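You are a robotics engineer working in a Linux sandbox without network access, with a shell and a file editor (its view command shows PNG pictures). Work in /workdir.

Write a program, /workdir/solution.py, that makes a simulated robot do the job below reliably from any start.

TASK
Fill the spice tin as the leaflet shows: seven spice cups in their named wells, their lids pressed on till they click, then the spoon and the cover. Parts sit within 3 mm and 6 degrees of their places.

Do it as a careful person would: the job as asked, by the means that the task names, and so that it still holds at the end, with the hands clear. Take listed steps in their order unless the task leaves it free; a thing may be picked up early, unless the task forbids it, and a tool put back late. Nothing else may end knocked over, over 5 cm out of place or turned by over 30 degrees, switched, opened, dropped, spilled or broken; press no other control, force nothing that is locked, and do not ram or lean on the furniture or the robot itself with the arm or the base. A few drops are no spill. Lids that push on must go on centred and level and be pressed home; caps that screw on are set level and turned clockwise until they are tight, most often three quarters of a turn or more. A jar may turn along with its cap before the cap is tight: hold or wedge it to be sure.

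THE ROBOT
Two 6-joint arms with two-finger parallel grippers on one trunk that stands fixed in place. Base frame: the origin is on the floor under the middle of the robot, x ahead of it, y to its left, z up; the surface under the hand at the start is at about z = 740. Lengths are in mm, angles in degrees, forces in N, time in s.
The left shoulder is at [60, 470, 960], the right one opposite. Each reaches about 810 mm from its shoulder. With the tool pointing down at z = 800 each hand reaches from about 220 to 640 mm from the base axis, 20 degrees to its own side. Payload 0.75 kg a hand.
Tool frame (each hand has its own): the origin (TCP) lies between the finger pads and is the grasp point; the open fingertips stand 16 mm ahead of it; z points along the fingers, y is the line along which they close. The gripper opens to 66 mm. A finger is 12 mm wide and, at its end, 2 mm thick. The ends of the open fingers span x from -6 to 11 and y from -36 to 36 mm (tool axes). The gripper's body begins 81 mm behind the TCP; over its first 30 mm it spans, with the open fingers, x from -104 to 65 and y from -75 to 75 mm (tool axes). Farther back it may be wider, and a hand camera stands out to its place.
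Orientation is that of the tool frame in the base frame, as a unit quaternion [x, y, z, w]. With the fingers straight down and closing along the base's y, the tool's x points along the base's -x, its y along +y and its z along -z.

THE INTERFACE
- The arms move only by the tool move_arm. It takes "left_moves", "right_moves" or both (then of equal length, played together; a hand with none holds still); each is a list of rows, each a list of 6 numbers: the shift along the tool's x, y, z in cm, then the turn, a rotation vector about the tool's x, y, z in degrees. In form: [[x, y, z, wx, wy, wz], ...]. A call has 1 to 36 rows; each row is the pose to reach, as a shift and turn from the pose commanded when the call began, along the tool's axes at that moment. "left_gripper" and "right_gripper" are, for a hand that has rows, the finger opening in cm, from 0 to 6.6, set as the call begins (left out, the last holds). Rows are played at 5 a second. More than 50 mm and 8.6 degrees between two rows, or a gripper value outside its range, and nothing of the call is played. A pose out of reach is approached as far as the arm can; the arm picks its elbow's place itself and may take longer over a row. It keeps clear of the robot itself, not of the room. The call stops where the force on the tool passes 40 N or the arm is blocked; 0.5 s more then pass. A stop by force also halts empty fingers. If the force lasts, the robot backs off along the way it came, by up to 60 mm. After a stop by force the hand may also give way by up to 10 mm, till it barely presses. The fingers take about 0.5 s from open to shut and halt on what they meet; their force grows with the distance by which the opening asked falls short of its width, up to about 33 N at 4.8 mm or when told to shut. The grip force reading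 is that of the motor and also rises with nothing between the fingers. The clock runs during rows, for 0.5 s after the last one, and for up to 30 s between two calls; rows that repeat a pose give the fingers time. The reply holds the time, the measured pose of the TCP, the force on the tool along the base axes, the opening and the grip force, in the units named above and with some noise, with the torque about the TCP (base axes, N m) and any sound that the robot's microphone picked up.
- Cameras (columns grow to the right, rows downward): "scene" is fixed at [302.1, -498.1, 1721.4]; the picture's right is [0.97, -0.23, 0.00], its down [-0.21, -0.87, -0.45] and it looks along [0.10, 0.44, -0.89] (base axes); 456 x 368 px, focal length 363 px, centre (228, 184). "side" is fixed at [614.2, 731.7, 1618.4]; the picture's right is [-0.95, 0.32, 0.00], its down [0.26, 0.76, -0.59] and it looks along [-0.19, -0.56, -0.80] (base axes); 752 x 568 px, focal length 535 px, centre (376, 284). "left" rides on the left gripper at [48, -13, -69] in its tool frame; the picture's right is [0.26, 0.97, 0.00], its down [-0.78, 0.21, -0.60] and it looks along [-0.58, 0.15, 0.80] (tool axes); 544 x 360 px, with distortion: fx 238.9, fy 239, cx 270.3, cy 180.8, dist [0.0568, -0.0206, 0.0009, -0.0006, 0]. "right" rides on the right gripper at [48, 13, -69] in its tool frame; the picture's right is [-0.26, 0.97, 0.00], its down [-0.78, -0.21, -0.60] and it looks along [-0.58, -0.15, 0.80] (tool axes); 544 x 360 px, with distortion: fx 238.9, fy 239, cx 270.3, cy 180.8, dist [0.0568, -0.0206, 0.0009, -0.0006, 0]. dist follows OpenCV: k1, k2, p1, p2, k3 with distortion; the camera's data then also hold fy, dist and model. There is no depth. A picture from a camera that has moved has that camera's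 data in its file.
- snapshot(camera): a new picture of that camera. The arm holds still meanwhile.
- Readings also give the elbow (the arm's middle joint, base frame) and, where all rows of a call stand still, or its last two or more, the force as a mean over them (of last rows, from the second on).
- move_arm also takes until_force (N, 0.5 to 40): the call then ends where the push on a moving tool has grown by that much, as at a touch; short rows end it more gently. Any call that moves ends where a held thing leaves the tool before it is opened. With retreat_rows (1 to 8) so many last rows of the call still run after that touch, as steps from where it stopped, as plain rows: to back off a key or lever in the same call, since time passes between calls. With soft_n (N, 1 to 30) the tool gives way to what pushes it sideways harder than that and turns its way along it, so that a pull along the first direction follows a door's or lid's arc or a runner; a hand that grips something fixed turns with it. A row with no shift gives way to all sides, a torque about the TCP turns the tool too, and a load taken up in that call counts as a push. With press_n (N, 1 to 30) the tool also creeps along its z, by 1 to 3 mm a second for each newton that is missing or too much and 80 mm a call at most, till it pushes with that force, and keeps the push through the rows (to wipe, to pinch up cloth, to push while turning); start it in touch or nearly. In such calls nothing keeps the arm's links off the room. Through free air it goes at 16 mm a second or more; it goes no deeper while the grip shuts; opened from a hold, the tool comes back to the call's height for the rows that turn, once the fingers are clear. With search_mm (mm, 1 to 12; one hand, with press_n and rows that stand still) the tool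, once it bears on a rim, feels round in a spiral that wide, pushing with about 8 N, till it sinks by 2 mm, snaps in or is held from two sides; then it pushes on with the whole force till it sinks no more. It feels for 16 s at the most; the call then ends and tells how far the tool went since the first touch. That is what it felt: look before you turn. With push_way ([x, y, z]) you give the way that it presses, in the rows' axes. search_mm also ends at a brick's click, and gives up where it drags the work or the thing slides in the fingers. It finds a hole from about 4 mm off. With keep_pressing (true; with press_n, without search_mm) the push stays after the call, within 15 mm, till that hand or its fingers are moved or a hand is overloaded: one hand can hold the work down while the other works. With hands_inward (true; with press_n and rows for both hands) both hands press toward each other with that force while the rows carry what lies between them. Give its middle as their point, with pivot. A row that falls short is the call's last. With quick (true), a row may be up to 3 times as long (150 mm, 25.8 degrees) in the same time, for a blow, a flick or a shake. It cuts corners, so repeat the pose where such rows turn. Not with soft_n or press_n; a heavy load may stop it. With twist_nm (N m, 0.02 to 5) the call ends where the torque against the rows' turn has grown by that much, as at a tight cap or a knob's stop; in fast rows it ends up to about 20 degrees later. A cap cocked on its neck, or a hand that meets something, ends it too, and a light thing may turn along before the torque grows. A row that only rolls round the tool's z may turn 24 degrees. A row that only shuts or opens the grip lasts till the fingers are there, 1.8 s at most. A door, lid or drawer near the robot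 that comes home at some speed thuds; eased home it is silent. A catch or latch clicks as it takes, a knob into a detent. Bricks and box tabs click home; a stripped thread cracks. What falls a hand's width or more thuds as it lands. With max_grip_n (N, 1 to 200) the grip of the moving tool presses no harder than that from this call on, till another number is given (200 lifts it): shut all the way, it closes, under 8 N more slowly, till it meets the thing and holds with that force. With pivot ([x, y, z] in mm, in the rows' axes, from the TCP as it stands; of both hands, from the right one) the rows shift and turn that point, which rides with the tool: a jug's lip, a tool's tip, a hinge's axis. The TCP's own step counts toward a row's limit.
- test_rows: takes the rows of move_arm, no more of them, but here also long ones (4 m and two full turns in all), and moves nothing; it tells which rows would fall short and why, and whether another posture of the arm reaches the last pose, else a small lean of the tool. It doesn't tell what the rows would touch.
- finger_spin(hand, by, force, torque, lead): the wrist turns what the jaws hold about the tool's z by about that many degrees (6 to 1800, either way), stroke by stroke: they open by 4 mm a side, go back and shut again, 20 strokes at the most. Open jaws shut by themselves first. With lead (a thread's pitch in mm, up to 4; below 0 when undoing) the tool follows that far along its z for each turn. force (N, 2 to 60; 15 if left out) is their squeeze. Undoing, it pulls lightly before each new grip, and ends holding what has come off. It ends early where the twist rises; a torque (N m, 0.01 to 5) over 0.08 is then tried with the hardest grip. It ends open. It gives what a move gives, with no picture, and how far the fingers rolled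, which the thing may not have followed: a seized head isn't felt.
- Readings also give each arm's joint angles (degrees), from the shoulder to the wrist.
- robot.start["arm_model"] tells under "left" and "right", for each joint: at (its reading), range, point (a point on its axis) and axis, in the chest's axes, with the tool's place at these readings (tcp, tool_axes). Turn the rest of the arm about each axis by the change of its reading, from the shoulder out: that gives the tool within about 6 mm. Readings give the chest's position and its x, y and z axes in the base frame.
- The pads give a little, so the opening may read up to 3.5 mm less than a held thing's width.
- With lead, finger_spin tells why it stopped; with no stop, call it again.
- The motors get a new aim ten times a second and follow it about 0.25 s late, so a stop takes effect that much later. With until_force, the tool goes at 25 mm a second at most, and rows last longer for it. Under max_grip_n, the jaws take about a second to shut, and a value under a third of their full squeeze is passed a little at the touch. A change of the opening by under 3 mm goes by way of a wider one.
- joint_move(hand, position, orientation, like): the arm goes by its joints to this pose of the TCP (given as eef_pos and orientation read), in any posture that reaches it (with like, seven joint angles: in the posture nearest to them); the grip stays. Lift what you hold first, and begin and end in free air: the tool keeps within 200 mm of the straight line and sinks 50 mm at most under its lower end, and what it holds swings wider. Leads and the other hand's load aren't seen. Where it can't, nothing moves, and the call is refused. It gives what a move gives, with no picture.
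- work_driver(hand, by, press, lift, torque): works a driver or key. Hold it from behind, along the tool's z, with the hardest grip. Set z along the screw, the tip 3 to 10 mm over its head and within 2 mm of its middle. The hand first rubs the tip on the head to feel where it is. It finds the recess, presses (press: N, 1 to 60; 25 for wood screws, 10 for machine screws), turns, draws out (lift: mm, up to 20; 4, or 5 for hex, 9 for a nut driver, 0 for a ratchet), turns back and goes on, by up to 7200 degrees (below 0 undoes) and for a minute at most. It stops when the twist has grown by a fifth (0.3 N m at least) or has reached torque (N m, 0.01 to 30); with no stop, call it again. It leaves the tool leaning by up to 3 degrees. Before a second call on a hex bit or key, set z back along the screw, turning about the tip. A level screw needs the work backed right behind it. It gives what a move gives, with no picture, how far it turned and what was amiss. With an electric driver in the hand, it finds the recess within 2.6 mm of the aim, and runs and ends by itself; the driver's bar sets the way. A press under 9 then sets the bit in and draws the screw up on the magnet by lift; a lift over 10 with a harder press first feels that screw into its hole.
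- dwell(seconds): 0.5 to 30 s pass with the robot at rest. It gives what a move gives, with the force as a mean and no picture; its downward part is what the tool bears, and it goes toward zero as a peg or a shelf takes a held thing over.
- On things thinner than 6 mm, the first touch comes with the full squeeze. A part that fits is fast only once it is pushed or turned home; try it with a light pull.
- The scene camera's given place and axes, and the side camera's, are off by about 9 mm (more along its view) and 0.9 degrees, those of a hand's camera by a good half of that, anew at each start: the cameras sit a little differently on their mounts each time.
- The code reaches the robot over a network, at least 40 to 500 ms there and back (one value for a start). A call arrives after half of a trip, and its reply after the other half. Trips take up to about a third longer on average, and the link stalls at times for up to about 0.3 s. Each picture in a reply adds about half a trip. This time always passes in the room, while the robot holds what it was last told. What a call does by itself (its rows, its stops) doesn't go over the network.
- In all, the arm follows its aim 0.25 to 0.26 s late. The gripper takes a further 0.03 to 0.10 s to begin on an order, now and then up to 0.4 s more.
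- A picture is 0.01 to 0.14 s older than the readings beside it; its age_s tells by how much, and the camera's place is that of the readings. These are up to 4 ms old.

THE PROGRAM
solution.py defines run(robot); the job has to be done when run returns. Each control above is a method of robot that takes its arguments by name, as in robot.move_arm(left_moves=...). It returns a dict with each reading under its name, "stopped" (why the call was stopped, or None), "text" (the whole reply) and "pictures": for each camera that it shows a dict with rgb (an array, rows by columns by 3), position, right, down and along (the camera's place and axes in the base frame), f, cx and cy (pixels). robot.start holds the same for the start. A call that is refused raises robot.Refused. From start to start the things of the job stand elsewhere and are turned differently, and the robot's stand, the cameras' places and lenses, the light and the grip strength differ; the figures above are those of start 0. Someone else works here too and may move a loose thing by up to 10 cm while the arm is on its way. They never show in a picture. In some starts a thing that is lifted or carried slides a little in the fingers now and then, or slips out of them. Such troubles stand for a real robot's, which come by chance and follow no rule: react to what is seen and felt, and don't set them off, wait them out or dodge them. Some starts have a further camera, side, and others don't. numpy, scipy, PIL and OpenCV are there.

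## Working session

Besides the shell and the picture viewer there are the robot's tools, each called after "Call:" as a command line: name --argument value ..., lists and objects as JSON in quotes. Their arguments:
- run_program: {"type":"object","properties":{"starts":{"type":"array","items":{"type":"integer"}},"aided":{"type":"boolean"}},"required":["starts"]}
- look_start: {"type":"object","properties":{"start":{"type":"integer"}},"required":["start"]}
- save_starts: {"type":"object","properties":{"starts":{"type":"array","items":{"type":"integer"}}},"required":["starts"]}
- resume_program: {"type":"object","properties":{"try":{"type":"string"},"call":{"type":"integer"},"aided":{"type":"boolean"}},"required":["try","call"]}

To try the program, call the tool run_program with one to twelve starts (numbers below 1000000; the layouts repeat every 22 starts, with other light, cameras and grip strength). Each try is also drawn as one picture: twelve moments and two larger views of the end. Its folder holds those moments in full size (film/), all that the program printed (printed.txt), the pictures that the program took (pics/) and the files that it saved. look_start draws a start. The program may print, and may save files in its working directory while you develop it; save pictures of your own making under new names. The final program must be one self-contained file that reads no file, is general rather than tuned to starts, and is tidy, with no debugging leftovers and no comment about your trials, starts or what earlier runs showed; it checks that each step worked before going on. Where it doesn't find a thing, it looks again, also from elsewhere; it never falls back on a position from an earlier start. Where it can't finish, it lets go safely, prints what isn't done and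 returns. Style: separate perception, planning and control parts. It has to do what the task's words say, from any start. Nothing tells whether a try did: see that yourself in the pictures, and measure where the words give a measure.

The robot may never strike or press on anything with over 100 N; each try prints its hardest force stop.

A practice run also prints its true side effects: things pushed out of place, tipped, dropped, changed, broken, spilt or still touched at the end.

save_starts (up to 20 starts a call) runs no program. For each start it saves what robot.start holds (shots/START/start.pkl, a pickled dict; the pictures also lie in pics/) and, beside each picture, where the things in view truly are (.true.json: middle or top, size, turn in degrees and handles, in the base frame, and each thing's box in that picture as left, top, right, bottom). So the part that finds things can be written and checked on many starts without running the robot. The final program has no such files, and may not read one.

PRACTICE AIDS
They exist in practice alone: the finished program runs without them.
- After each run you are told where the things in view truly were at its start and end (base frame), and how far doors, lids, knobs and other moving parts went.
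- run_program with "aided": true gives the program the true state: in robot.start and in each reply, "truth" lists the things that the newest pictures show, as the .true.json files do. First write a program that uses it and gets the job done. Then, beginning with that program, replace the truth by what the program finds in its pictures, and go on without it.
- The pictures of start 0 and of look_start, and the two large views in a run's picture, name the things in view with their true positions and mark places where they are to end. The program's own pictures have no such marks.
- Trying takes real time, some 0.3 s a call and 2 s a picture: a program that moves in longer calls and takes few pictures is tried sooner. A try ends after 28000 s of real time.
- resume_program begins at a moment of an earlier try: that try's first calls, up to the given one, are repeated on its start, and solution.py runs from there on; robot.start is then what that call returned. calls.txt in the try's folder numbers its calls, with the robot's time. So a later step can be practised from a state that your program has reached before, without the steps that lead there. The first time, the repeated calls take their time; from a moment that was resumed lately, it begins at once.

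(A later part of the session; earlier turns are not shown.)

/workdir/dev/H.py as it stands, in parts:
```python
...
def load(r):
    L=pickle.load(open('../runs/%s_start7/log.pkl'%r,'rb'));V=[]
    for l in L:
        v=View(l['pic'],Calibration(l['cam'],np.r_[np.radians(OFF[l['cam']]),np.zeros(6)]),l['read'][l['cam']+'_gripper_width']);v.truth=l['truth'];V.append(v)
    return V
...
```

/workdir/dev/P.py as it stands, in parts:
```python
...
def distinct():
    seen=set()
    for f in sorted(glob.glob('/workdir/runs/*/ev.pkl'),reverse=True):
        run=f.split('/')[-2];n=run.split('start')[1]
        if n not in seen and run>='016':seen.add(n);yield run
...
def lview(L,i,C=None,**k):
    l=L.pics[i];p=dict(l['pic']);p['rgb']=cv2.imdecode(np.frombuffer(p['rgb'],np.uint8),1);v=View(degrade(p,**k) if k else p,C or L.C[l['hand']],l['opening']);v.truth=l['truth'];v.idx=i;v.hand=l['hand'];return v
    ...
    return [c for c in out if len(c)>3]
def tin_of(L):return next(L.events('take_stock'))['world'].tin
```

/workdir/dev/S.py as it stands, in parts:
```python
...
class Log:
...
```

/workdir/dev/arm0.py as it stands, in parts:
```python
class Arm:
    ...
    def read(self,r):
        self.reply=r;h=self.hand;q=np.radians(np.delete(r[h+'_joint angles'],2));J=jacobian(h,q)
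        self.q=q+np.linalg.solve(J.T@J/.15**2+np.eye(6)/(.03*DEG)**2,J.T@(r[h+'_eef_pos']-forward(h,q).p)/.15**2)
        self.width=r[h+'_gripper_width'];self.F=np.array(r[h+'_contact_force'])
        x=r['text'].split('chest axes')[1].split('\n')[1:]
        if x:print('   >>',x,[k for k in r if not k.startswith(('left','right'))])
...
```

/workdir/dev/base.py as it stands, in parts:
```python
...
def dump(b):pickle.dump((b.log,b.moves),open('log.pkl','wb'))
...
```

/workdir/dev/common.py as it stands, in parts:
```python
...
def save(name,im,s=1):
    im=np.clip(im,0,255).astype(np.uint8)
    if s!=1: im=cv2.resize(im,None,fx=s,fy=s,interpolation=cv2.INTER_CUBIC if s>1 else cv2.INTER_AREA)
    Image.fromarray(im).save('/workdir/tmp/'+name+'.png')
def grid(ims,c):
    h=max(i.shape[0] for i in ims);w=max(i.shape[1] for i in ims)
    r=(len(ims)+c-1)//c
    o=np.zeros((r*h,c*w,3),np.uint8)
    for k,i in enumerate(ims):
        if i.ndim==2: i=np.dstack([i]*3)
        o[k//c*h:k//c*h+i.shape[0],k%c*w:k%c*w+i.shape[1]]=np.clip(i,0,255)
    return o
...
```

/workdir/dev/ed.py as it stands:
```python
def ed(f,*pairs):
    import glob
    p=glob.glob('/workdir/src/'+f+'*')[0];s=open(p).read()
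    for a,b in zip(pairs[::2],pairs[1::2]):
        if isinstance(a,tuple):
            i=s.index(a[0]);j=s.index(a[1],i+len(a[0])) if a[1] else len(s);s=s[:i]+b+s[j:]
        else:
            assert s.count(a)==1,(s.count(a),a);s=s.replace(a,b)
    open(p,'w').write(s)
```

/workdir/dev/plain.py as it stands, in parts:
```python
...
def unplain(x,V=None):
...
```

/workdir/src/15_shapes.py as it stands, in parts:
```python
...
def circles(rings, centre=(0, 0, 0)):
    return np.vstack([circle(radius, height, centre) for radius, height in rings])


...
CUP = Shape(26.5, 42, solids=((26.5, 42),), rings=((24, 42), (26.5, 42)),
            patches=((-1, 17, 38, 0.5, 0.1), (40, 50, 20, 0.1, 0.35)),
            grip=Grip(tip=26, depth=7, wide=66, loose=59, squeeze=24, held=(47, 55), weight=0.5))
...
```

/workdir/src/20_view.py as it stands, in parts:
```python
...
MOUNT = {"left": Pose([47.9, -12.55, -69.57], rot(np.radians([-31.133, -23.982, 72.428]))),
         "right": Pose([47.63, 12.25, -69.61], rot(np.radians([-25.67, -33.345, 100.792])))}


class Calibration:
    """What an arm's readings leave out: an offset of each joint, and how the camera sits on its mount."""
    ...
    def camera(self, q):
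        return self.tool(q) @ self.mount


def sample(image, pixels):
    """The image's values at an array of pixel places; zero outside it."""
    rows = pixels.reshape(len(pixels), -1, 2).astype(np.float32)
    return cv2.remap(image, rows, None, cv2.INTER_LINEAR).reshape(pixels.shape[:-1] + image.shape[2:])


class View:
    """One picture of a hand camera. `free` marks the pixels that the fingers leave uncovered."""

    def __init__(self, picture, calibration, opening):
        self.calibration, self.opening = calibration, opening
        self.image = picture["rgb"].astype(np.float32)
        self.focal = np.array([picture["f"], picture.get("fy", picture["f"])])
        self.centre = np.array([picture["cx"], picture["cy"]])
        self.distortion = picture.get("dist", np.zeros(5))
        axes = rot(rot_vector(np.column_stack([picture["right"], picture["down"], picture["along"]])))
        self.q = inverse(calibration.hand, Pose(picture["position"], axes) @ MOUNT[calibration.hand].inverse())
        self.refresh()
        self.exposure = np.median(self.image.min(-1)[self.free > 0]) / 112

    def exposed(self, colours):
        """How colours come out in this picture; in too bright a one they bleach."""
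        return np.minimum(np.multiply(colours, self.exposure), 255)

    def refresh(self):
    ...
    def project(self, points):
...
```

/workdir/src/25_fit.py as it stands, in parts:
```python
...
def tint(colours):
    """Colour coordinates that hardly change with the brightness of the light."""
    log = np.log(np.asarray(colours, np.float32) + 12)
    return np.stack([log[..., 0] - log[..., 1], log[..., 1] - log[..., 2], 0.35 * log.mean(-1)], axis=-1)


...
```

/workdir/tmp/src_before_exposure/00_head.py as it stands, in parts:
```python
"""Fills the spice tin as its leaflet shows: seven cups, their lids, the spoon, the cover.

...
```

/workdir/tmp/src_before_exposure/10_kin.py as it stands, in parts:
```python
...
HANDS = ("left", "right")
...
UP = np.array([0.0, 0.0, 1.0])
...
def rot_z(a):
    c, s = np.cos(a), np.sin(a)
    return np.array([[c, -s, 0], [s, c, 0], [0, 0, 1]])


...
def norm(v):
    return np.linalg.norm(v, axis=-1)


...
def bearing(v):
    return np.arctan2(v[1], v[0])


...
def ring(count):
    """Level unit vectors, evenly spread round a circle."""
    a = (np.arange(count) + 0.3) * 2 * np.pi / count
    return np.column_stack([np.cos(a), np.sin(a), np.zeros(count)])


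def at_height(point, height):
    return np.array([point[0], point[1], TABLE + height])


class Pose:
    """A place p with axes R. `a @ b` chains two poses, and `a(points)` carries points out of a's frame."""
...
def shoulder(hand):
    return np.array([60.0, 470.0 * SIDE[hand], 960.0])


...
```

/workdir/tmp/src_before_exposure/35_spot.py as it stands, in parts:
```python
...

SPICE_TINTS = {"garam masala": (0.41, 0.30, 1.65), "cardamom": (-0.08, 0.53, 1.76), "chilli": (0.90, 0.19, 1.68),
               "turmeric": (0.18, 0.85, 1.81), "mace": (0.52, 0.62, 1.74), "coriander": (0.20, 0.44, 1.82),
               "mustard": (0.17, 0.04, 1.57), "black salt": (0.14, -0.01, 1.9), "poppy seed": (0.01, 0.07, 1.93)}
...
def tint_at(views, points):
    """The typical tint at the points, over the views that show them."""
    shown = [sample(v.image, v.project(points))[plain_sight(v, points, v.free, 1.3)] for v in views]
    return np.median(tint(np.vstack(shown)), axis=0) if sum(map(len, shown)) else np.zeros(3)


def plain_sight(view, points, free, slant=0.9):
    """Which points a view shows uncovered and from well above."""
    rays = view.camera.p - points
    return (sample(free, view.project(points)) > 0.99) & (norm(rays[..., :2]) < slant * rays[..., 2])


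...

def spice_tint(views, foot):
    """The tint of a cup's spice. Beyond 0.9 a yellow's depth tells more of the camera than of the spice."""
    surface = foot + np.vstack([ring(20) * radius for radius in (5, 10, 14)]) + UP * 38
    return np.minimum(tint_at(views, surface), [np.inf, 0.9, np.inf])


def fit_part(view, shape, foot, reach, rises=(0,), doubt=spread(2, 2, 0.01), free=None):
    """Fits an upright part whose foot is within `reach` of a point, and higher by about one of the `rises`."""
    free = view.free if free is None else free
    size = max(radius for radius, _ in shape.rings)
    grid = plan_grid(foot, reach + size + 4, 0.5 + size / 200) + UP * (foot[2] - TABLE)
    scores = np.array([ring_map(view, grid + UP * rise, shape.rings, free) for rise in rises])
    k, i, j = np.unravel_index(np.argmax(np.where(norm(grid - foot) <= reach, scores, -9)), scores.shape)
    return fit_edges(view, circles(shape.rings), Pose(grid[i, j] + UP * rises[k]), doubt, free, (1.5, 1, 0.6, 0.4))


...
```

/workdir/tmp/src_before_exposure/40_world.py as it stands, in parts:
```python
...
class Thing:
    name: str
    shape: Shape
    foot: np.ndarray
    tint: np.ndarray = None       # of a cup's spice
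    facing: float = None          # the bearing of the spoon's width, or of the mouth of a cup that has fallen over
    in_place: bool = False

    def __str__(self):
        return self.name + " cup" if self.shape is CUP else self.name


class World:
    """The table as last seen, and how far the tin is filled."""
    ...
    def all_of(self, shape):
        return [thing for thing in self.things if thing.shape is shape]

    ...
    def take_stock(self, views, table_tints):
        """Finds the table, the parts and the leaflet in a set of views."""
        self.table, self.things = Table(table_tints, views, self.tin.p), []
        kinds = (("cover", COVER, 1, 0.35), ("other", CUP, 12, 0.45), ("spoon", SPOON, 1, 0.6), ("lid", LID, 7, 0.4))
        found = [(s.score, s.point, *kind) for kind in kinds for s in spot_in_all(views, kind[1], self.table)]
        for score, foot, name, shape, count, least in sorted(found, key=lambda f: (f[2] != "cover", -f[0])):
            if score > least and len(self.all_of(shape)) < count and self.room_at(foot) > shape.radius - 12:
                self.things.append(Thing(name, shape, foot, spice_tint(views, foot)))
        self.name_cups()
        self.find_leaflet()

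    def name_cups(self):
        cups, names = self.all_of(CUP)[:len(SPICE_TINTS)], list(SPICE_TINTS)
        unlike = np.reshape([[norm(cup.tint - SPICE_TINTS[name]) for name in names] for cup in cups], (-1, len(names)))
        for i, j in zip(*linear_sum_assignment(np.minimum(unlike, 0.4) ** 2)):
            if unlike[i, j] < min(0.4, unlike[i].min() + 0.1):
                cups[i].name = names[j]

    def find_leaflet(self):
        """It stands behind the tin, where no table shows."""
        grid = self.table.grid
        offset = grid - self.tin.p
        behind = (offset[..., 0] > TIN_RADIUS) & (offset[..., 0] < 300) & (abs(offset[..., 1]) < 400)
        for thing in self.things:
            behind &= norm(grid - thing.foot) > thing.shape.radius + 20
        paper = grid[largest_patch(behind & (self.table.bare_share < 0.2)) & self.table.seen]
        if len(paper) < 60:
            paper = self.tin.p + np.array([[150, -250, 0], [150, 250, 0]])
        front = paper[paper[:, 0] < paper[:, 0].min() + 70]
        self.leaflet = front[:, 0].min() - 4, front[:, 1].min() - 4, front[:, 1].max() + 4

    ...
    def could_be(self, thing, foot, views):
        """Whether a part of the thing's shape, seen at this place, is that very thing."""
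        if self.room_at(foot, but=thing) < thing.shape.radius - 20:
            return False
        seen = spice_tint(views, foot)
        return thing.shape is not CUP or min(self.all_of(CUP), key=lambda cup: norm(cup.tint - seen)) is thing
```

```bash
cd /workdir/dev; cat > t43.py <<'E'
from P import *
# stock-taking dataset: (run, errors, pics, tin, things)
OUT=[]
for run in distinct():
    L=Log(run);n=run.split('start')[1];E=[e for e in L.ev if e['name']=='take_stock'];e=E[0]
    idx=[a[1] for a in e['args'][1]];u=unplain({k:e[k] for k in('world','arms')});tin=u['world'].tin;err={h:u['arms'][h]['errors'] for h in HANDS}
    if n in('159','1007'):
        idx=[a[1] for a in E[4]['args'][1]];w=unplain(E[4]['world']);T={}
        for p in L.pics:
            for t in p['truth']:T[t['name']+str(np.round(np.array(t['centre'])/20))]=t
        tt=[t for t in T.values() if t['name']=='spice tin'][0];sh=shoulder('left');a=bearing(tin.p-sh)-bearing(tt['centre']-sh)
        things=[(t['name'].replace(' cup','').replace('cup ','').replace('spice ','').replace('tin ',''),at_height(sh+rot_z(a)@(t['centre']-sh),0)) for t in T.values() if t['name']!='spice tin']
        print(n,[(a,b[:2].round().astype(int).tolist()) for a,b in things]);print('  found',[(t.name,t.foot[:2].round().astype(int).tolist()) for t in w.things])
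    else:
        w=unplain(next(x for x in L.ev if x['name']=='bring')['world']);things=[(t.name,t.foot) for t in w.things]
    OUT.append(dict(run=run,n=n,err=err,idx=idx,first=len(e['args'][1]),tin=(tin.p,tin.R),things=things,tints=e['args'][2],rounds=len(E)))
pickle.dump(OUT,open('/workdir/tmp/stock.pkl','wb'));print([(o['n'],o['rounds']) for o in OUT if o['rounds']>1])
E
python t43.py; cat >> P.py <<'E'
def stocks(which=None,all=False,**kw):
    for k,o in enumerate(pickle.load(open('/workdir/tmp/stock.pkl','rb'))):
        if which is None or o['n'] in which:
            L=Log(o['run']);C={h:Calibration(h,o['err'][h]) for h in HANDS}
            o['L'],o['C'],o['k']=L,C,k;o['tin']=Pose(*o['tin'])
            yield o,[lview(L,i,C[L.pics[i]['hand']],**kw) for i in (o['idx'] if all else o['idx'][:o['first']])]
E
cat > t44.py <<'E'
from P import *
ims=[];names=list(SPICE_TINTS)
for o,V in stocks(('159','1007'),all=True):
    T=dict(o['things']);rows=[[],[],[]]
    for n in names:
        f=T.get(n,T.get(n+'s'));S=[v for v in V if v.hand=='left' and f is not None and plain_sight(v,f+circles(CUP.rings)[:,0],v.free).mean()>.9]
        for r,j in zip(rows,(0,len(S)//2,-1)):
            if not S:r.append(np.zeros((130,130,3)));continue
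            v=S[j];u=v.project(f+UP*40);h=int(240*45/norm(v.camera.p-f-UP*40));r.append(cv2.resize(cv2.getRectSubPix(v.image,(2*h,2*h),tuple(map(float,u))),(130,130)))
    ims+=sum(rows,[])
save('a',grid(ims,9))
E
python t44.py
```

```text
159 [('garam masala', [707, 450]), ('turmeric', [397, 486]), ('chilli', [397, 115]), ('cardamom', [617, 447]), ('mustard', [416, 275]), ('coriander', [309, 230]), ('mace', [503, 380]), ('spoon', [433, -193]), ('cover', [604, -308]), ('lid', [406, 372]), ('lid', [380, 2]), ('lid', [355, -89]), ('lid', [315, -187]), ('lid', [324, -470]), ('lid', [367, -362])]
  found [('cover', [604, -310]), ('spoon', [434, -194]), ('garam masala', [711, 449]), ('lid', [410, 372]), ('cardamom', [621, 446]), ('lid', [322, -469]), ('lid', [316, -186]), ('turmeric', [402, 487]), ('lid', [358, -88]), ('chilli', [399, 114]), ('lid', [365, -361]), ('other', [312, 229]), ('lid', [539, -489]), ('lid', [383, 3]), ('coriander', [508, 379]), ('mustard', [421, 274]), ('black salt', [517, 189]), ('poppy seed', [611, 279]), ('other', [776, -153])]
1007 [('garam masala', [318, 589]), ('turmeric', [467, 583]), ('chilli', [314, 330]), ('cardamom', [754, 481]), ('mustard', [610, 283]), ('coriander', [706, 362]), ('mace', [415, 445]), ('spoon', [447, -62]), ('cover', [555, -248]), ('lid', [317, 191]), ('lid', [300, 96]), ('lid', [362, -308]), ('lid', [341, -79]), ('lid', [332, -212]), ('lid', [310, -397])]
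  found [('cover', [554, -252]), ('lid', [333, -212]), ('spoon', [449, -66]), ('garam masala', [325, 587]), ('lid', [359, -310]), ('lid', [308, -397]), ('lid', [342, -79]), ('cardamom', [473, 578]), ('mustard', [616, 277]), ('lid', [323, 186]), ('lid', [427, -442]), ('coriander', [712, 357]), ('lid', [304, 93]), ('poppy seed', [564, 375]), ('mace', [421, 442]), ('black salt', [469, 286]), ('chilli', [320, 327])]
[('159', 10), ('1117', 2), ('1007', 5), ('147', 6), ('127', 5)]
```

View /workdir/tmp/a.png

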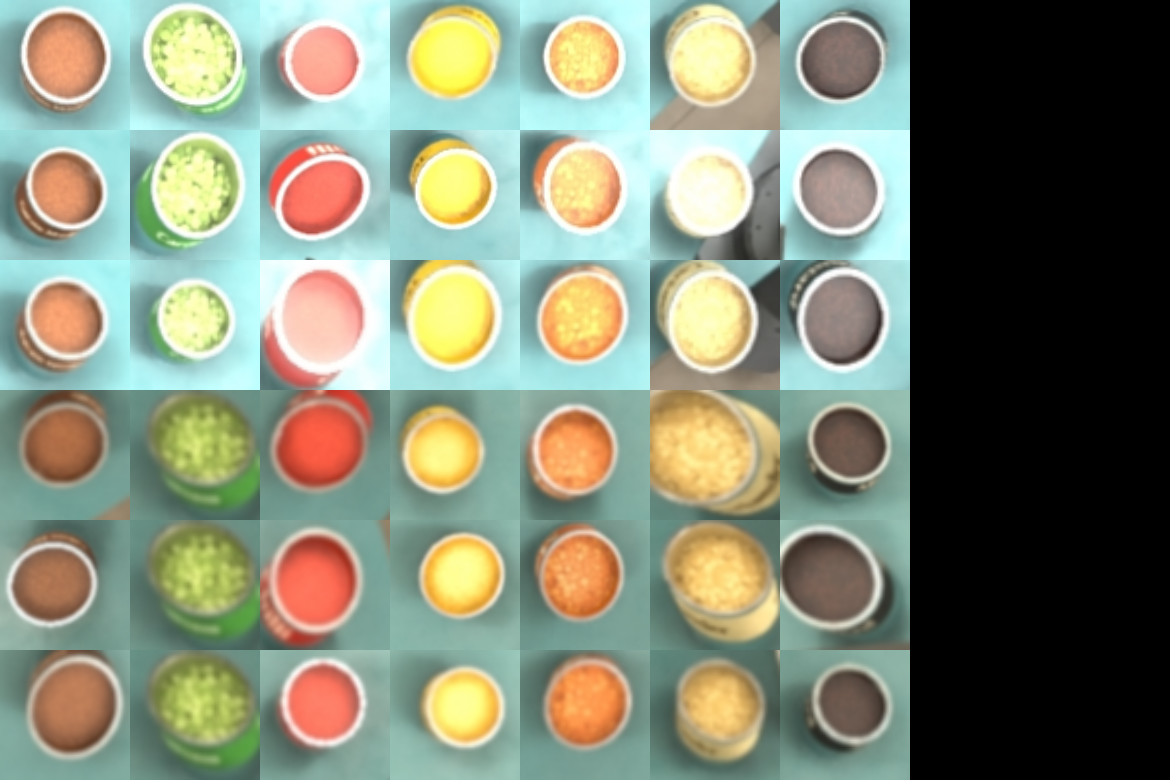

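```bash
cd /workdir/dev; cat > t45.py <<'E'
from P import *
D=[]
extra={'159':[('black salt',[517,189]),('poppy seed',[611,279])],'1007':[('poppy seed', [564, 375]),('black salt', [469, 286])]}
for o,V in stocks(all=True):
    sh={'159':[4,0,0],'1007':[6,-4,0]}.get(o['n'],0)
    T=[(n,f+sh) for n,f in o['things'] if n in SPICE_TINTS]+[(n,at_height(f,0)) for n,f in extra.get(o['n'],[])]
    for n,f in T:
        P=f+np.vstack([ring(20)*r for r in (5,10,14)])+UP*38
        for v in V:
            s=sample(v.image,v.project(P))[plain_sight(v,P,v.free,1.3)]
            if len(s)>30:
                Q=f+ring(40)*45+UP*38;t=sample(v.image,v.project(Q))[plain_sight(v,Q,v.free,9)];ray=v.camera.p-f
                D.append((o['n'],n,v.hand,v.exposure,np.median(s,0),np.median(t,0),norm(ray[:2])/ray[2]))
pickle.dump(D,open('/workdir/tmp/spice.pkl','wb'));print(len(D))
for n in SPICE_TINTS:
    X=[d for d in D if d[1]==n and d[3]<1.15];c=np.array([d[4]/d[3] for d in X]);print(n,len(X),*[np.percentile(c,p,axis=0).round().astype(int) for p in (5,30,50,95)],'sd bright: raw %.3f /exp %.3f /local %.3f'%tuple(np.std([np.log(d[4].mean()/k(d)) for d in X]) for k in (lambda d:1,lambda d:d[3],lambda d:d[5].mean())))
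E
python t45.py
```

```text
1969
garam masala 178 [140  85  58] [157  98  69] [162 106  75] [188 127 101] sd bright: raw 0.142 /exp 0.115 /local 0.091
cardamom 143 [156 167  85] [165 181  96] [168 186 101] [199 215 125] sd bright: raw 0.108 /exp 0.080 /local 0.073
chilli 257 [206  70  50] [227  78  59] [234  85  67] [286 128 108] sd bright: raw 0.145 /exp 0.126 /local 0.075
turmeric 137 [226 188  57] [251 204  75] [263 211  81] [295 234 106] sd bright: raw 0.094 /exp 0.061 /local 0.084
mace 185 [225 133  57] [244 139  70] [254 145  76] [311 182 105] sd bright: raw 0.093 /exp 0.106 /local 0.080
coriander 202 [217 173 101] [229 185 111] [237 192 117] [266 223 148] sd bright: raw 0.108 /exp 0.079 /local 0.101
mustard 160 [77 59 53] [86 70 64] [94 78 71] [112  96  94] sd bright: raw 0.178 /exp 0.147 /local 0.136
black salt 294 [224 173 171] [247 202 205] [259 210 214] [297 244 252] sd bright: raw 0.100 /exp 0.093 /local 0.114
poppy seed 183 [232 231 217] [256 253 233] [269 263 241] [302 299 276] sd bright: raw 0.061 /exp 0.075 /local 0.110
```

```bash
cd /workdir/dev; cat > t46.py <<'E'
from P import *
from collections import Counter
D=pickle.load(open('/workdir/tmp/spice.pkl','rb'));names=['garam masala','cardamom','chilli','turmeric','mace','coriander','mustard','black salt','poppy seed']
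REF=np.array([(157,96,66),(165,181,94),(227,74,54),(255,205,62),(246,137,66),(229,185,109),(82,66,60),(247,200,203),(260,256,234)],float)
def unlike(c,e,a,b):
    G=np.exp(np.linspace(-.4,.4,9))[:,None,None,None];S=np.linspace(0,140,8)[None,:,None,None]
    t=tint(np.minimum(e*G*np.hypot(REF,S),255))
    return np.sqrt((norm(t-tint(c))**2+((a*np.log(G))**2+(b*S/100)**2)[...,0]).min((0,1)))
def old(c,e,a,b):return norm(np.minimum(tint(c),[9,.9,9])-np.array([(0.41, 0.30, 1.65),(-0.08, 0.53, 1.76),(0.90, 0.19, 1.68),(0.18, 0.85, 1.81),(0.52, 0.62, 1.74),(0.20, 0.44, 1.82),(0.17, 0.04, 1.57),(0.14, -0.01, 1.9),(0.01, 0.07, 1.93)]))
k0=np.median([d[5].min()/d[3] for d in D]);print(k0)
for f,a,b,loc in ((old,0,0,0),(unlike,.25,.06,0),(unlike,.15,.06,0),(unlike,.25,.12,0),(unlike,.4,.12,0),(unlike,.25,.06,.5),(unlike,.25,.12,.5)):
  out=''
  for target in (0,1.4,1.7):
    A={};bad=Counter();E={}
    for d in D:E.setdefault((d[0],d[2]),[]).append(d[3])
    for st,n,h,e,c,t,sl in D:
        g=max(target/np.median(E[st,h]),1) if h=='left' else 1
        u=f(np.minimum(c*g,254),g*e**(1-loc)*(t.min()/k0)**loc,a,b);A.setdefault(st,{}).setdefault(n,[]).append(u)
        j=names.index(n)
        if min(u.argmin(),7)!=min(j,7):bad[n[:3]+'>'+names[u.argmin()][:3]]+=1
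    M=[];own=[]
    for st,c in A.items():
        for n,u in c.items():
            u=np.mean(u,0);j=names.index(n);o=np.delete(u,j if j<7 else [7,8]);M.append((round(float(o.min()-u[j]),2),st,n[:3]));own.append(u[j])
    M.sort();out+='\n   %.1f single %d %s multi %s own %.2f'%(target,sum(bad.values()),bad.most_common(3),M[:3],max(own))
  print(f.__name__,a,b,loc,out)
E
python t46.py
```

```text
106.2232
old 0 0 0 
   0.0 single 83 [('tur>car', 19), ('mac>gar', 15), ('mac>cor', 12)] multi [(-0.3, '159', 'mac'), (-0.12, '147', 'tur'), (-0.11, '1007', 'tur')] own 0.47
   1.4 single 531 [('mac>cor', 128), ('chi>gar', 80), ('cor>car', 80)] multi [(-0.3, '1117', 'mac'), (-0.3, '13', 'mac'), (-0.3, '159', 'mac')] own 0.47
   1.7 single 937 [('cor>pop', 159), ('chi>gar', 141), ('mac>car', 108)] multi [(-0.42, '147', 'tur'), (-0.38, '13', 'cor'), (-0.38, '13', 'mac')] own 0.62
unlike 0.25 0.06 0 
   0.0 single 33 [('car>cor', 9), ('bla>chi', 7), ('tur>cor', 5)] multi [(-0.02, '159', 'car'), (-0.01, '1068', 'bla'), (0.01, '1068', 'pop')] own 0.23
   1.4 single 133 [('car>cor', 42), ('mac>cor', 19), ('tur>cor', 18)] multi [(-0.02, '1068', 'car'), (-0.02, '159', 'car'), (-0.01, '10', 'car')] own 0.16
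   1.7 single 308 [('car>cor', 72), ('tur>car', 51), ('mac>car', 40)] multi [(-0.03, '10', 'car'), (-0.03, '1008', 'tur'), (-0.03, '147', 'tur')] own 0.13
unlike 0.15 0.06 0 
   0.0 single 52 [('bla>chi', 10), ('tur>mac', 9), ('car>cor', 9)] multi [(-0.02, '1068', 'bla'), (-0.01, '159', 'car'), (0.0, '1068', 'cor')] own 0.23
   1.4 single 158 [('mac>cor', 42), ('car>cor', 40), ('tur>cor', 19)] multi [(-0.03, '1068', 'car'), (-0.01, '10', 'car'), (-0.01, '123', 'car')] own 0.16
   1.7 single 328 [('car>cor', 81), ('tur>car', 47), ('mac>car', 39)] multi [(-0.04, '10', 'car'), (-0.03, '1008', 'tur'), (-0.03, '147', 'tur')] own 0.12
unlike 0.25 0.12 0 
   0.0 single 52 [('tur>mac', 18), ('car>cor', 10), ('tur>cor', 8)] multi [(-0.02, '159', 'car'), (0.0, '1007', 'tur'), (-0.0, '152', 'tur')] own 0.23
   1.4 single 184 [('car>cor', 51), ('mac>cor', 48), ('tur>car', 23)] multi [(-0.04, '157', 'tur'), (-0.03, '147', 'tur'), (-0.03, '155', 'tur')] own 0.16
   1.7 single 357 [('car>cor', 82), ('tur>car', 56), ('mac>car', 49)] multi [(-0.06, '1008', 'tur'), (-0.05, '1007', 'tur'), (-0.05, '1074', 'tur')] own 0.13
unlike 0.4 0.12 0 
   0.0 single 34 [('car>cor', 10), ('tur>cor', 9), ('tur>mac', 4)] multi [(-0.03, '159', 'car'), (0.0, '1007', 'tur'), (0.01, '147', 'tur')] own 0.23
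   1.4 single 153 [('car>cor', 52), ('tur>car', 28), ('mac>cor', 25)] multi [(-0.05, '157', 'tur'), (-0.03, '13', 'car'), (-0.03, '147', 'tur')] own 0.16
   1.7 single 349 [('car>cor', 75), ('tur>car', 62), ('mac>car', 53)] multi [(-0.06, '1008', 'tur'), (-0.06, '147', 'tur'), (-0.06, '152', 'tur')] own 0.13
unlike 0.25 0.06 0.5 
   0.0 single 30 [('car>cor', 10), ('bla>chi', 6), ('tur>cor', 6)] multi [(-0.02, '159', 'car'), (-0.01, '1068', 'bla'), (0.01, '1117', 'cor')] own 0.23
   1.4 single 107 [('car>cor', 43), ('mac>cor', 17), ('tur>cor', 15)] multi [(-0.02, '159', 'car'), (-0.01, '1068', 'car'), (-0.01, '155', 'car')] own 0.15
   1.7 single 295 [('car>cor', 85), ('tur>car', 53), ('mac>car', 41)] multi [(-0.03, '1074', 'tur'), (-0.03, '1117', 'car'), (-0.03, '147', 'tur')] own 0.12
unlike 0.25 0.12 0.5 
   0.0 single 52 [('tur>mac', 20), ('car>cor', 10), ('tur>cor', 8)] multi [(-0.03, '159', 'car'), (0.0, '152', 'tur'), (0.0, '159', 'tur')] own 0.23
   1.4 single 178 [('car>cor', 53), ('mac>cor', 42), ('tur>car', 31)] multi [(-0.04, '147', 'tur'), (-0.04, '155', 'tur'), (-0.03, '157', 'tur')] own 0.15
   1.7 single 333 [('car>cor', 96), ('tur>car', 65), ('mac>car', 51)] multi [(-0.06, '147', 'tur'), (-0.06, '155', 'tur'), (-0.05, '1007', 'tur')] own 0.12
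```

```bash
cd /workdir/dev; cat > t45.py <<'E'
from P import *
D=[]
extra={'159':[('black salt',[517,189]),('poppy seed',[611,279])],'1007':[('poppy seed', [564, 375]),('black salt', [469, 286])]}
for o,V in stocks(all=True):
    sh={'159':[4,0,0],'1007':[6,-4,0]}.get(o['n'],0)
    T=[(n,f+sh) for n,f in o['things'] if n in SPICE_TINTS]+[(n,at_height(f,0)) for n,f in extra.get(o['n'],[])]
    for n,f in T:
        P=f+np.vstack([ring(30)*r for r in (5,9,12,15,18,20)])+UP*38
        for v in V:
            ok=plain_sight(v,P,v.free,1.3)
            if ok.mean()>.5:
                ray=v.camera.p-f;D.append((o['n'],n,v.hand,v.exposure,sample(v.image,v.project(P)),ok,norm(ray[:2])/ray[2]))
pickle.dump(D,open('/workdir/tmp/spice.pkl','wb'));print(len(D))
E
python t45.py; cat > t46.py <<'E'
from P import *
from collections import Counter
D=pickle.load(open('/workdir/tmp/spice.pkl','rb'));names=['garam masala','cardamom','chilli','turmeric','mace','coriander','mustard','black salt','poppy seed']
G=np.exp(np.linspace(-.4,.4,9))[:,None,None,None];S=np.linspace(0,140,8)[None,:,None,None]
def unlike(c,e,a,b):
    t=tint(np.minimum(e*G*np.hypot(REF,S),255))
    return np.sqrt((norm(t-tint(c))**2+((a*np.log(G))**2+(b*S/100)**2)[...,0]).min((0,1)))
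def col(d,g,nr,q):
    s=np.minimum(d[4][:nr*30][d[5][:nr*30]]*g,254);return s[s.min(1)<=np.percentile(s.min(1),q)].mean(0)
E={}
for d in D:E.setdefault((d[0],d[2]),[]).append(d[3])
for nr,q,a,b in ((4,25,.25,.06),(5,25,.25,.06),(6,25,.25,.06),(5,10,.25,.06),(6,10,.25,.06),(5,25,.4,.06)):
  out='';REF=np.array([np.percentile([col(d,1,nr,q)/d[3] for d in D if d[1]==n and d[3]<1.1],35,axis=0) for n in names])
  for target in (0,1.4,1.7):
    A={};bad=Counter()
    for d in D:
        st,n,h,e=d[:4];g=max(target/np.median(E[st,h]),1) if h=='left' else 1
        u=unlike(col(d,g,nr,q),g*e,a,b);A.setdefault(st,{}).setdefault(n,[]).append(u)
        j=names.index(n)
        if min(u.argmin(),7)!=min(j,7):bad[n[:3]+'>'+names[u.argmin()][:3]]+=1
    M=[];H=[]
    for st,c in A.items():
        U=np.array([np.mean(u,0) for u in c.values()]);J=[names.index(n) for n in c];base=U[range(len(J)),J].sum()
        for i,j in enumerate(J):
            if j>6:continue
            M.append((round(float(np.delete(U[i],j).min()-U[i,j]),2),st,names[j][:3]));W=U.copy();W[i,j]=9;H.append((round(float(W[linear_sum_assignment(W)].sum()-base),2),st,names[j][:3]))
    M.sort();H.sort();out+='\n   %.1f single %d %s multi %s hung %s'%(target,sum(bad.values()),bad.most_common(2),M[:2],H[:6:2])
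  print(nr,q,a,b,out.replace("'",''))
  if (nr,q)==(6,25):print(REF.round().astype(int).tolist())
E
python t46.py
```

```text
1967
4 25 0.25 0.06 
   0.0 single 25 [(cor>tur, 5), (gar>mac, 5)] multi [(0.01, 159, car), (0.01, 159, cor)] hung [(0.06, 159, car), (0.07, 159, mac), (0.21, 147, tur)]
   1.4 single 72 [(cor>mac, 22), (mac>cor, 12)] multi [(-0.07, 1068, car), (-0.02, 0, car)] hung [(0.04, 1117, cor), (0.06, 13, cor), (0.06, 159, car)]
   1.7 single 183 [(car>cor, 37), (car>tur, 25)] multi [(-0.09, 1068, car), (-0.07, 0, car)] hung [(0.01, 157, mac), (0.02, 1007, car), (0.02, 1117, cor)]
5 25 0.25 0.06 
   0.0 single 25 [(cor>tur, 7), (gar>mac, 7)] multi [(0.01, 1068, cor), (0.01, 159, cor)] hung [(0.09, 159, car), (0.09, 159, mac), (0.23, 1117, gar)]
   1.4 single 65 [(cor>mac, 23), (mac>tur, 9)] multi [(-0.05, 1068, car), (-0.02, 0, car)] hung [(0.06, 1117, cor), (0.07, 13, cor), (0.09, 159, car)]
   1.7 single 134 [(car>cor, 23), (car>tur, 21)] multi [(-0.09, 1068, car), (-0.06, 0, car)] hung [(0.01, 1117, cor), (0.02, 13, car), (0.02, 19, car)]
6 25 0.25 0.06 
   0.0 single 27 [(gar>mac, 7), (cor>tur, 6)] multi [(0.0, 1068, cor), (0.01, 1068, mus)] hung [(0.12, 159, cor), (0.15, 159, car), (0.22, 1117, gar)]
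   1.4 single 41 [(cor>mac, 10), (gar>mac, 9)] multi [(-0.03, 1068, car), (0.01, 0, car)] hung [(0.1, 1117, cor), (0.11, 13, cor), (0.12, 159, cor)]
   1.7 single 131 [(cor>mac, 39), (mac>cor, 22)] multi [(-0.08, 1068, car), (-0.04, 0, car)] hung [(0.02, 1117, cor), (0.04, 19, car), (0.05, 13, cor)]
[[122, 79, 57], [120, 134, 70], [183, 64, 50], [224, 163, 47], [207, 111, 56], [180, 142, 85], [71, 60, 55], [207, 154, 157], [227, 211, 182]]
5 10 0.25 0.06 
   0.0 single 33 [(gar>mac, 9), (cor>tur, 8)] multi [(-0.0, 1068, cor), (0.01, 6, cor)] hung [(0.12, 159, cor), (0.15, 159, car), (0.22, 1117, gar)]
   1.4 single 52 [(cor>mac, 14), (gar>mac, 9)] multi [(-0.04, 1068, car), (-0.0, 0, car)] hung [(0.11, 1117, cor), (0.12, 13, cor), (0.12, 159, cor)]
   1.7 single 123 [(cor>mac, 27), (mac>tur, 20)] multi [(-0.11, 1068, car), (-0.06, 0, car)] hung [(0.03, 1117, cor), (0.05, 13, cor), (0.05, 19, car)]
6 10 0.25 0.06 
   0.0 single 54 [(cor>tur, 20), (gar>mac, 14)] multi [(-0.01, 1068, cor), (0.0, 1068, mus)] hung [(0.12, 148, mus), (0.16, 159, mac), (0.2, 148, cor)]
   1.4 single 55 [(cor>tur, 17), (gar>mac, 14)] multi [(-0.02, 1068, car), (-0.01, 1068, cor)] hung [(0.14, 1117, cor), (0.16, 159, cor), (0.19, 148, gar)]
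   1.7 single 120 [(cor>mac, 27), (mac>tur, 22)] multi [(-0.09, 1068, car), (-0.06, 0, car)] hung [(0.05, 1117, cor), (0.08, 124, cor), (0.08, 13, cor)]
5 25 0.4 0.06 
   0.0 single 20 [(cor>tur, 5), (bla>chi, 5)] multi [(0.02, 1068, cor), (0.02, 159, cor)] hung [(0.09, 159, car), (0.11, 159, mac), (0.27, 1117, gar)]
   1.4 single 55 [(cor>mac, 11), (car>tur, 9)] multi [(-0.05, 1068, car), (-0.02, 0, car)] hung [(0.09, 1117, cor), (0.09, 13, cor), (0.09, 159, car)]
   1.7 single 123 [(car>cor, 23), (car>tur, 23)] multi [(-0.09, 1068, car), (-0.06, 0, car)] hung [(0.02, 1117, cor), (0.02, 13, car), (0.02, 19, car)]
```

```bash
cd /workdir/dev; sed -i 's/ok,norm(ray\[:2\])\/ray\[2\]))/ok,cast(v)))/; 1a def cast(v):\n    if not hasattr(v,"cast"):\n        c=v.image[cv2.dilate(v.free,np.ones((15,15)))==0].mean(0);v.cast=c/c.mean()\n    return v.cast' t45.py; python t45.py; python - <<'E'
import re
s=open('t46.py').read()
s=s.replace("for nr,q,a,b in ((4,25,.25,.06),(5,25,.25,.06),(6,25,.25,.06),(5,10,.25,.06),(6,10,.25,.06),(5,25,.4,.06)):","for st in ('1068','1117','159','1007','0'):print(st,*np.percentile([d[6] for d in D if d[0]==st and d[2]=='left'],[10,90],axis=0))\nfor nr,q,a,b,w in ((6,25,.4,.06,0),(6,25,.4,.06,1),(6,20,.3,.04,1),(6,20,.5,.08,1)):")
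s=s.replace("col(d,1,nr,q)/d[3]","col(d,1,nr,q)/d[3]/d[6]**w").replace("g*e,a,b","g*e*d[6]**w,a,b").replace("print(nr,q,a,b,","print(nr,q,a,b,w,").replace("if (nr,q)==(6,25)","if w")
s=s.replace("    M=[];H=[]","    M=[];H=[];own=0").replace("        for i,j in enumerate(J):","        own=max(own,max(U[i,j] for i,j in enumerate(J) if j<7))\n        for i,j in enumerate(J):").replace("hung %s'%(","hung %s own %.2f'%(").replace("H[:6:2])","H[:6:2],own)")
open('t46.py','w').write(s)
E
python t46.py
```

```text
1967
1068 [1.11 0.99 0.84] [1.16 1.01 0.88]
1117 [0.91 1.02 1.02] [0.96 1.03 1.06]
159 [0.99 1.01 0.96] [1.01 1.02 0.99]
1007 [1.03 1.02 0.9 ] [1.07 1.04 0.93]
0 [1.04 1.01 0.89] [1.1  1.03 0.93]
6 25 0.4 0.06 0 
   0.0 single 26 [(cor>tur, 7), (bla>chi, 5)] multi [(0.01, 1068, cor), (0.02, 0, cor)] hung [(0.13, 159, cor), (0.17, 159, car), (0.25, 148, cor)] own 0.24
   1.4 single 40 [(cor>tur, 9), (mac>tur, 6)] multi [(-0.03, 1068, car), (0.02, 0, car)] hung [(0.11, 1117, cor), (0.13, 13, cor), (0.13, 159, cor)] own 0.26
   1.7 single 114 [(cor>mac, 26), (car>tur, 19)] multi [(-0.08, 1068, car), (-0.04, 0, car)] hung [(0.02, 1117, cor), (0.05, 19, car), (0.06, 13, cor)] own 0.21
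6 25 0.4 0.06 1 
   0.0 single 6 [(cor>tur, 2), (gar>mac, 2)] multi [(0.01, 1117, cor), (0.05, 0, cor)] hung [(0.16, 159, cor), (0.18, 159, car), (0.32, 159, mus)] own 0.25
   1.4 single 16 [(cor>mac, 6), (mac>cor, 3)] multi [(0.02, 1117, cor), (0.03, 7, cor)] hung [(0.15, 6, cor), (0.16, 159, cor), (0.17, 0, cor)] own 0.27
   1.7 single 65 [(cor>mac, 23), (mac>cor, 13)] multi [(0.01, 0, car), (0.01, 153, mac)] hung [(0.08, 19, car), (0.09, 0, cor), (0.09, 13, cor)] own 0.22
[[116, 78, 61], [116, 132, 73], [176, 63, 52], [215, 161, 50], [197, 111, 59], [173, 141, 91], [69, 59, 59], [196, 152, 167], [217, 210, 192]]
6 20 0.3 0.04 1 
   0.0 single 15 [(cor>tur, 5), (gar>mac, 5)] multi [(-0.01, 1117, cor), (0.03, 1056, cor)] hung [(0.17, 159, cor), (0.21, 159, car), (0.29, 159, mus)] own 0.25
   1.4 single 29 [(cor>mac, 8), (cor>tur, 8)] multi [(-0.0, 1117, cor), (0.02, 127, cor)] hung [(0.16, 124, cor), (0.16, 6, cor), (0.17, 159, cor)] own 0.28
   1.7 single 78 [(cor>mac, 26), (mac>tur, 16)] multi [(0.0, 4, cor), (0.01, 0, cor)] hung [(0.08, 0, cor), (0.08, 124, cor), (0.09, 19, car)] own 0.23
[[113, 76, 59], [112, 128, 70], [172, 62, 51], [212, 157, 49], [193, 108, 57], [168, 136, 88], [68, 58, 57], [191, 147, 162], [211, 204, 187]]
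6 20 0.5 0.08 1 
   0.0 single 2 [(mac>cor, 2)] multi [(0.02, 1117, cor), (0.06, 1056, cor)] hung [(0.18, 159, cor), (0.22, 159, car), (0.32, 7, gar)] own 0.25
   1.4 single 14 [(mac>cor, 5), (mac>tur, 4)] multi [(0.04, 1117, cor), (0.04, 18, cor)] hung [(0.18, 124, cor), (0.18, 159, cor), (0.18, 6, cor)] own 0.28
   1.7 single 50 [(cor>mac, 19), (mac>cor, 16)] multi [(0.01, 153, mac), (0.01, 8, cor)] hung [(0.1, 0, cor), (0.1, 19, car), (0.11, 1074, cor)] own 0.24
[[113, 76, 59], [112, 128, 70], [172, 62, 51], [212, 157, 49], [193, 108, 57], [168, 136, 88], [68, 58, 57], [191, 147, 162], [211, 204, 187]]
```

```bash
cd /workdir/dev; python - <<'E'
from ed import ed
ed('20','''        self.exposure = np.median(self.image.min(-1)[self.free > 0]) / 112

    def exposed(self, colours):
        """How colours come out in this picture; in too bright a one they bleach."""
        return np.minimum(np.multiply(colours, self.exposure), 255)
''','''        fingers = least_pale(self.image[self.free == 0], 70) / FINGER_COLOUR
        self.exposure = fingers / fingers.mean() * np.median(self.image.min(-1)[self.free > 0]) / USUAL_LEVEL

    def exposed(self, colours):
        """How colours come out in this picture: with the cast that the fingers show, and bleached if it is bright."""
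        return np.minimum(colours * self.exposure, 255)
''','''class View:''','''def least_pale(colours, percent):
    """The mean of that share of the colours which has the least white in it."""
    return colours[colours.min(1) <= np.percentile(colours.min(1), percent)].mean(0)


class View:''','''100.792])))}
''','''100.792])))}
FINGER_COLOUR, USUAL_LEVEL = (35, 34, 32), 112
''')
ed('35',('SPICE_TINTS =','Spot ='),'''SPICE_COLOURS = {}

''',('def spice_tint','def fit_part'),'''def spice_misfits(views, foot):
    """How unlike each of the spices a cup's content looks, allowing for uneven light and for sheen."""
    surface = foot + np.vstack([ring(30) * radius for radius in (5, 9, 12, 15, 18, 20)]) + UP * 38
    light, sheen = (a.reshape(-1, 1) for a in np.meshgrid(np.linspace(-0.4, 0.4, 9), np.linspace(0, 140, 8)))
    looks = np.exp(light[..., None]) * np.hypot(list(SPICE_COLOURS.values()), sheen[..., None])
    misfits = []
    for view in views:
        shown = sample(view.image, view.project(surface))[plain_sight(view, surface, view.free, 1.3)]
        if len(shown) > len(surface) / 3:
            off = norm(tint(view.exposed(looks)) - tint(least_pale(shown, 20)))
            misfits.append(np.hypot(off, np.hypot(light / 2, sheen / 1250)).min(0))
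    return dict(zip(SPICE_COLOURS, np.mean(misfits or [np.ones(len(SPICE_COLOURS))], axis=0)))


''')
ed('40',"    tint: np.ndarray = None       # of a cup's spice\n",'','Thing(name, shape, foot, spice_tint(views, foot))','Thing(name, shape, foot)','self.name_cups()','self.name_cups(views)',
('    def name_cups','    def find_leaflet'),'''    def name_cups(self, views):
        cups, names = self.all_of(CUP)[:len(SPICE_COLOURS)], list(SPICE_COLOURS)
        misfits = np.reshape([list(spice_misfits(views, cup.foot).values()) for cup in cups], (-1, len(names)))
        for i, j in zip(*linear_sum_assignment(np.minimum(misfits, NO_SPICE))):
            if misfits[i, j] < min(NO_SPICE, misfits[i].min() + 0.06):
                cups[i].name = names[j]

''',('        seen = spice_tint(views, foot)',None),'''        if thing.shape is not CUP:
            return True
        misfits = spice_misfits(views, foot)
        return min(self.all_of(CUP), key=lambda cup: misfits.get(cup.name, NO_SPICE)) is thing
''')
E
cat > t47.py <<'E'
from P import *
names=['garam masala','cardamom','chilli','turmeric','mace','coriander','mustard','black salt','poppy seed'];C={n:[] for n in names};X=[]
for o,V in stocks():
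    if o['n'] in('159','1007'):continue
    X+=[v.exposure/v.exposure.mean() for v in V]
    for n,f in o['things']:
        if n in names:
            P=f+np.vstack([ring(30)*r for r in (5,9,12,15,18,20)])+UP*38
            for v in V:
                s=sample(v.image,v.project(P))[plain_sight(v,P,v.free,1.3)]
                if len(s)>90 and v.exposure.mean()<1.1:C[n].append(least_pale(s,20)/v.exposure)
print(np.mean(X,0));print({n:tuple(np.percentile(c,35,axis=0).round().astype(int).tolist()) for n,c in C.items()})
E
python t47.py; grep -n "\.tint\b" ../src/*.py; sed -n '/^def lookouts/,/^def calibration_poses/p;/^def survey_poses/,/^def overhead/p' ../src/50_paths.py
```

```text
[1.03 1.   0.97]
{'garam masala': (115, 77, 58), 'cardamom': (115, 130, 68), 'chilli': (174, 63, 50), 'turmeric': (217, 159, 47), 'mace': (196, 110, 55), 'coriander': (170, 139, 86), 'mustard': (70, 59, 56), 'black salt': (194, 150, 157), 'poppy seed': (216, 207, 180)}
def lookouts(view, centre, sideways, heights):
    """The views that this camera would have from safe poses on the robot's side of a point."""
    hand, views = view.calibration.hand, []
    for dx, dy, height, swing, lean in itertools.product(range(-280, 30, 50), sideways, heights,
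                                                         (15, 45, 80, 120), (0, 15, 30, 45, 58)):
        pose = swung(hand, at_height(centre + [dx, SIDE[hand] * dy, 0], height), swing * DEG, lean * DEG)
        body = pose(HAND_BODY)
        if body[:, 0].min() > 170 and body[:, 2].min() > TABLE + CRUISE + 15 and reachable(hand, pose):
            views.append(view.foreseen_from(pose))
    return views


def shortest_round(start, views):
    """The views' tool poses, each the nearest to the one before."""
    poses, left = [start], [view.tool for view in views]
    while left:
        poses.append(left.pop(np.argmin([norm(poses[-1].step_to(p) * np.repeat([1, 300], 3)) for p in left])))
    return poses[1:]


def survey_poses(view, centre, points, earlier, count, height):
def survey_poses(view, centre, points, earlier, count, height):
    """Poses that between them show the most of those points that the earlier views have shown least."""
    """Poses that between them show the most of those points that the earlier views have shown least."""
    free = cv2.erode(view.free, np.ones((41, 41)))
    free = cv2.erode(view.free, np.ones((41, 41)))
    views = lookouts(view, centre, range(-60, 560, 75), [height])
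    views = lookouts(view, centre, range(-60, 560, 75), [height])
    shown = np.array([plain_sight(v, points, free) for v in views])
    shown = np.array([plain_sight(v, points, free) for v in views])
    worth, chosen = 0.2 ** sum((plain_sight(v, points, free) for v in earlier), np.zeros(len(points))), []
    worth, chosen = 0.2 ** sum((plain_sight(v, points, free) for v in earlier), np.zeros(len(points))), []
    for _ in range(count):
    for _ in range(count):
        best = np.argmax(shown @ worth)
        best = np.argmax(shown @ worth)
        worth = np.where(shown[best], 0.2 * worth, worth)
        worth = np.where(shown[best], 0.2 * worth, worth)
        shown[best] = False
        shown[best] = False
        chosen.append(views[best])
        chosen.append(views[best])
    return shortest_round(view.tool, chosen)
    return shortest_round(view.tool, chosen)




def overhead_pose(mounts, point):
def overhead_pose(mounts, point):
    """A hand, and a pose for it, that have its camera straight over a point."""
    for lean, swing, hand in itertools.product((24, 14, 33, 43, 6, 52), (20, 45, 70, 100, 130), mounts):
        axes = swung(hand, point, swing * DEG, lean * DEG).R
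        pose = aloft(Pose(point - axes @ mounts[hand].p, axes))
        if reachable(hand, pose):
            return hand, pose
    return None, None


def vantage_path(view, free, centre):
    """Takes the tool up and back, without tilting it, to where the most of the tin shows in the free pixels."""
    hand, start = view.calibration.hand, view.tool
    marks, homeward = at_height(centre, 35) + np.vstack([ring(24) * 108, ring(12) * 55]), shoulder(hand) - start.p
    poses = [start.shifted(UP * rise - heading(bearing(start.R[:, 0])) * back + heading(bearing(homeward)) * home)
             for rise, back, home in itertools.product((60, 110), range(0, 161, 40), (0, 50))]
    goal = max((pose for pose in poses if reachable(hand, pose)), default=start, key=lambda pose: (
        plain_sight(view.foreseen_from(pose), marks, free).mean() - norm(pose.p - start.p) / 800))
    corner = start.shifted((goal.p - start.p) * [0.15, 0.15, 1])
    return straight_path(hand, start, corner) + straight_path(hand, corner, goal)


def calibration_poses(view, centre, count):
```

```bash
cd /workdir/dev; python - <<'E'
from ed import ed
ed('20','(35, 34, 32)','(36, 34, 31)')
ed('35','SPICE_COLOURS = {}\n','''SPICE_COLOURS = {"garam masala": (118, 77, 56), "cardamom": (118, 130, 66), "chilli": (179, 63, 48),
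                 "turmeric": (223, 159, 46), "mace": (202, 110, 53), "coriander": (175, 139, 83),
                 "mustard": (72, 59, 54), "black salt": (200, 150, 152), "poppy seed": (222, 207, 174)}
NO_SPICE = 0.33      # the misfit beyond which a cup's content is not that spice
''')
E
cat > t48.py <<'E'
from P import *
import sys
part,target,blur=int(sys.argv[1]),float(sys.argv[2]),float(sys.argv[3]);only=sys.argv[4:] 
N=[o['n'] for o in pickle.load(open('/workdir/tmp/stock.pkl','rb'))]
for o,V in stocks((only or N)[part::2]):
    if target or blur:
        e={h:np.median([v.exposure.mean() for v in V if v.hand==h]) for h in HANDS}
        V=[lview(o['L'],v.idx,v.calibration,gain=max(1,target/e[v.hand]),blur=blur) for v in V]
    w=World();w.tin=o['tin'];w.take_stock(V,{h:tint_at([v for v in V if v.hand==h][:8],w.tin.p+ring(60)*145) for h in HANDS})
    T=[t for t in o['things'] if t[0]!='other'];msg=[]
    for n,f in T:
        t=min(w.things,key=lambda t:norm(t.foot-f))
        if norm(t.foot-f)>14:msg.append('-%s%s'%(n[:4],f[:2].round().astype(int).tolist()))
        elif t.name!=n:msg.append('%s>%s'%(n[:4],t.name[:4]))
    msg+=['+%s%s'%(t.name[:4],t.foot[:2].round().astype(int).tolist()) for t in w.things if min(norm(t.foot-f) for n,f in T)>14 and not(o['n'] in('159','1007') and t.name in('lid','black salt','poppy seed'))]
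    if msg:print(o['n'],*msg,end=' | ',flush=True)
E
cat > r48.sh <<'E'
python t48.py 0 "$@" > ../tmp/o0 & python t48.py 1 "$@" > ../tmp/o1; wait; cat ../tmp/o0 ../tmp/o1; echo
E
time sh r48.sh 0 0
```

```text
Still running in the background as job /tmp/bash_jobs.1000/7cbb2f981a09 (pid 17974).
```

```bash
cd /workdir/dev; time sh r48.sh 1.6 0
```

```text
Still running in the background as job /tmp/bash_jobs.1000/b1155f64dec0 (pid 18000).
```

```bash
sleep 420; cat /tmp/bash_jobs.1000/7cbb2f981a09/std*; cat /tmp/bash_jobs.1000/b1155f64dec0/std*
```

```text
real	15m41.110s
user	24m33.648s
sys	0m20.084s
1056 -lid[430, -430] -lid[351, -227] -lid[304, -377] | 1008 -lid[488, -503] -lid[355, -337] | 1023 -lid[503, -392] -lid[326, -254] | 1007 -card[754, 481] | 
```

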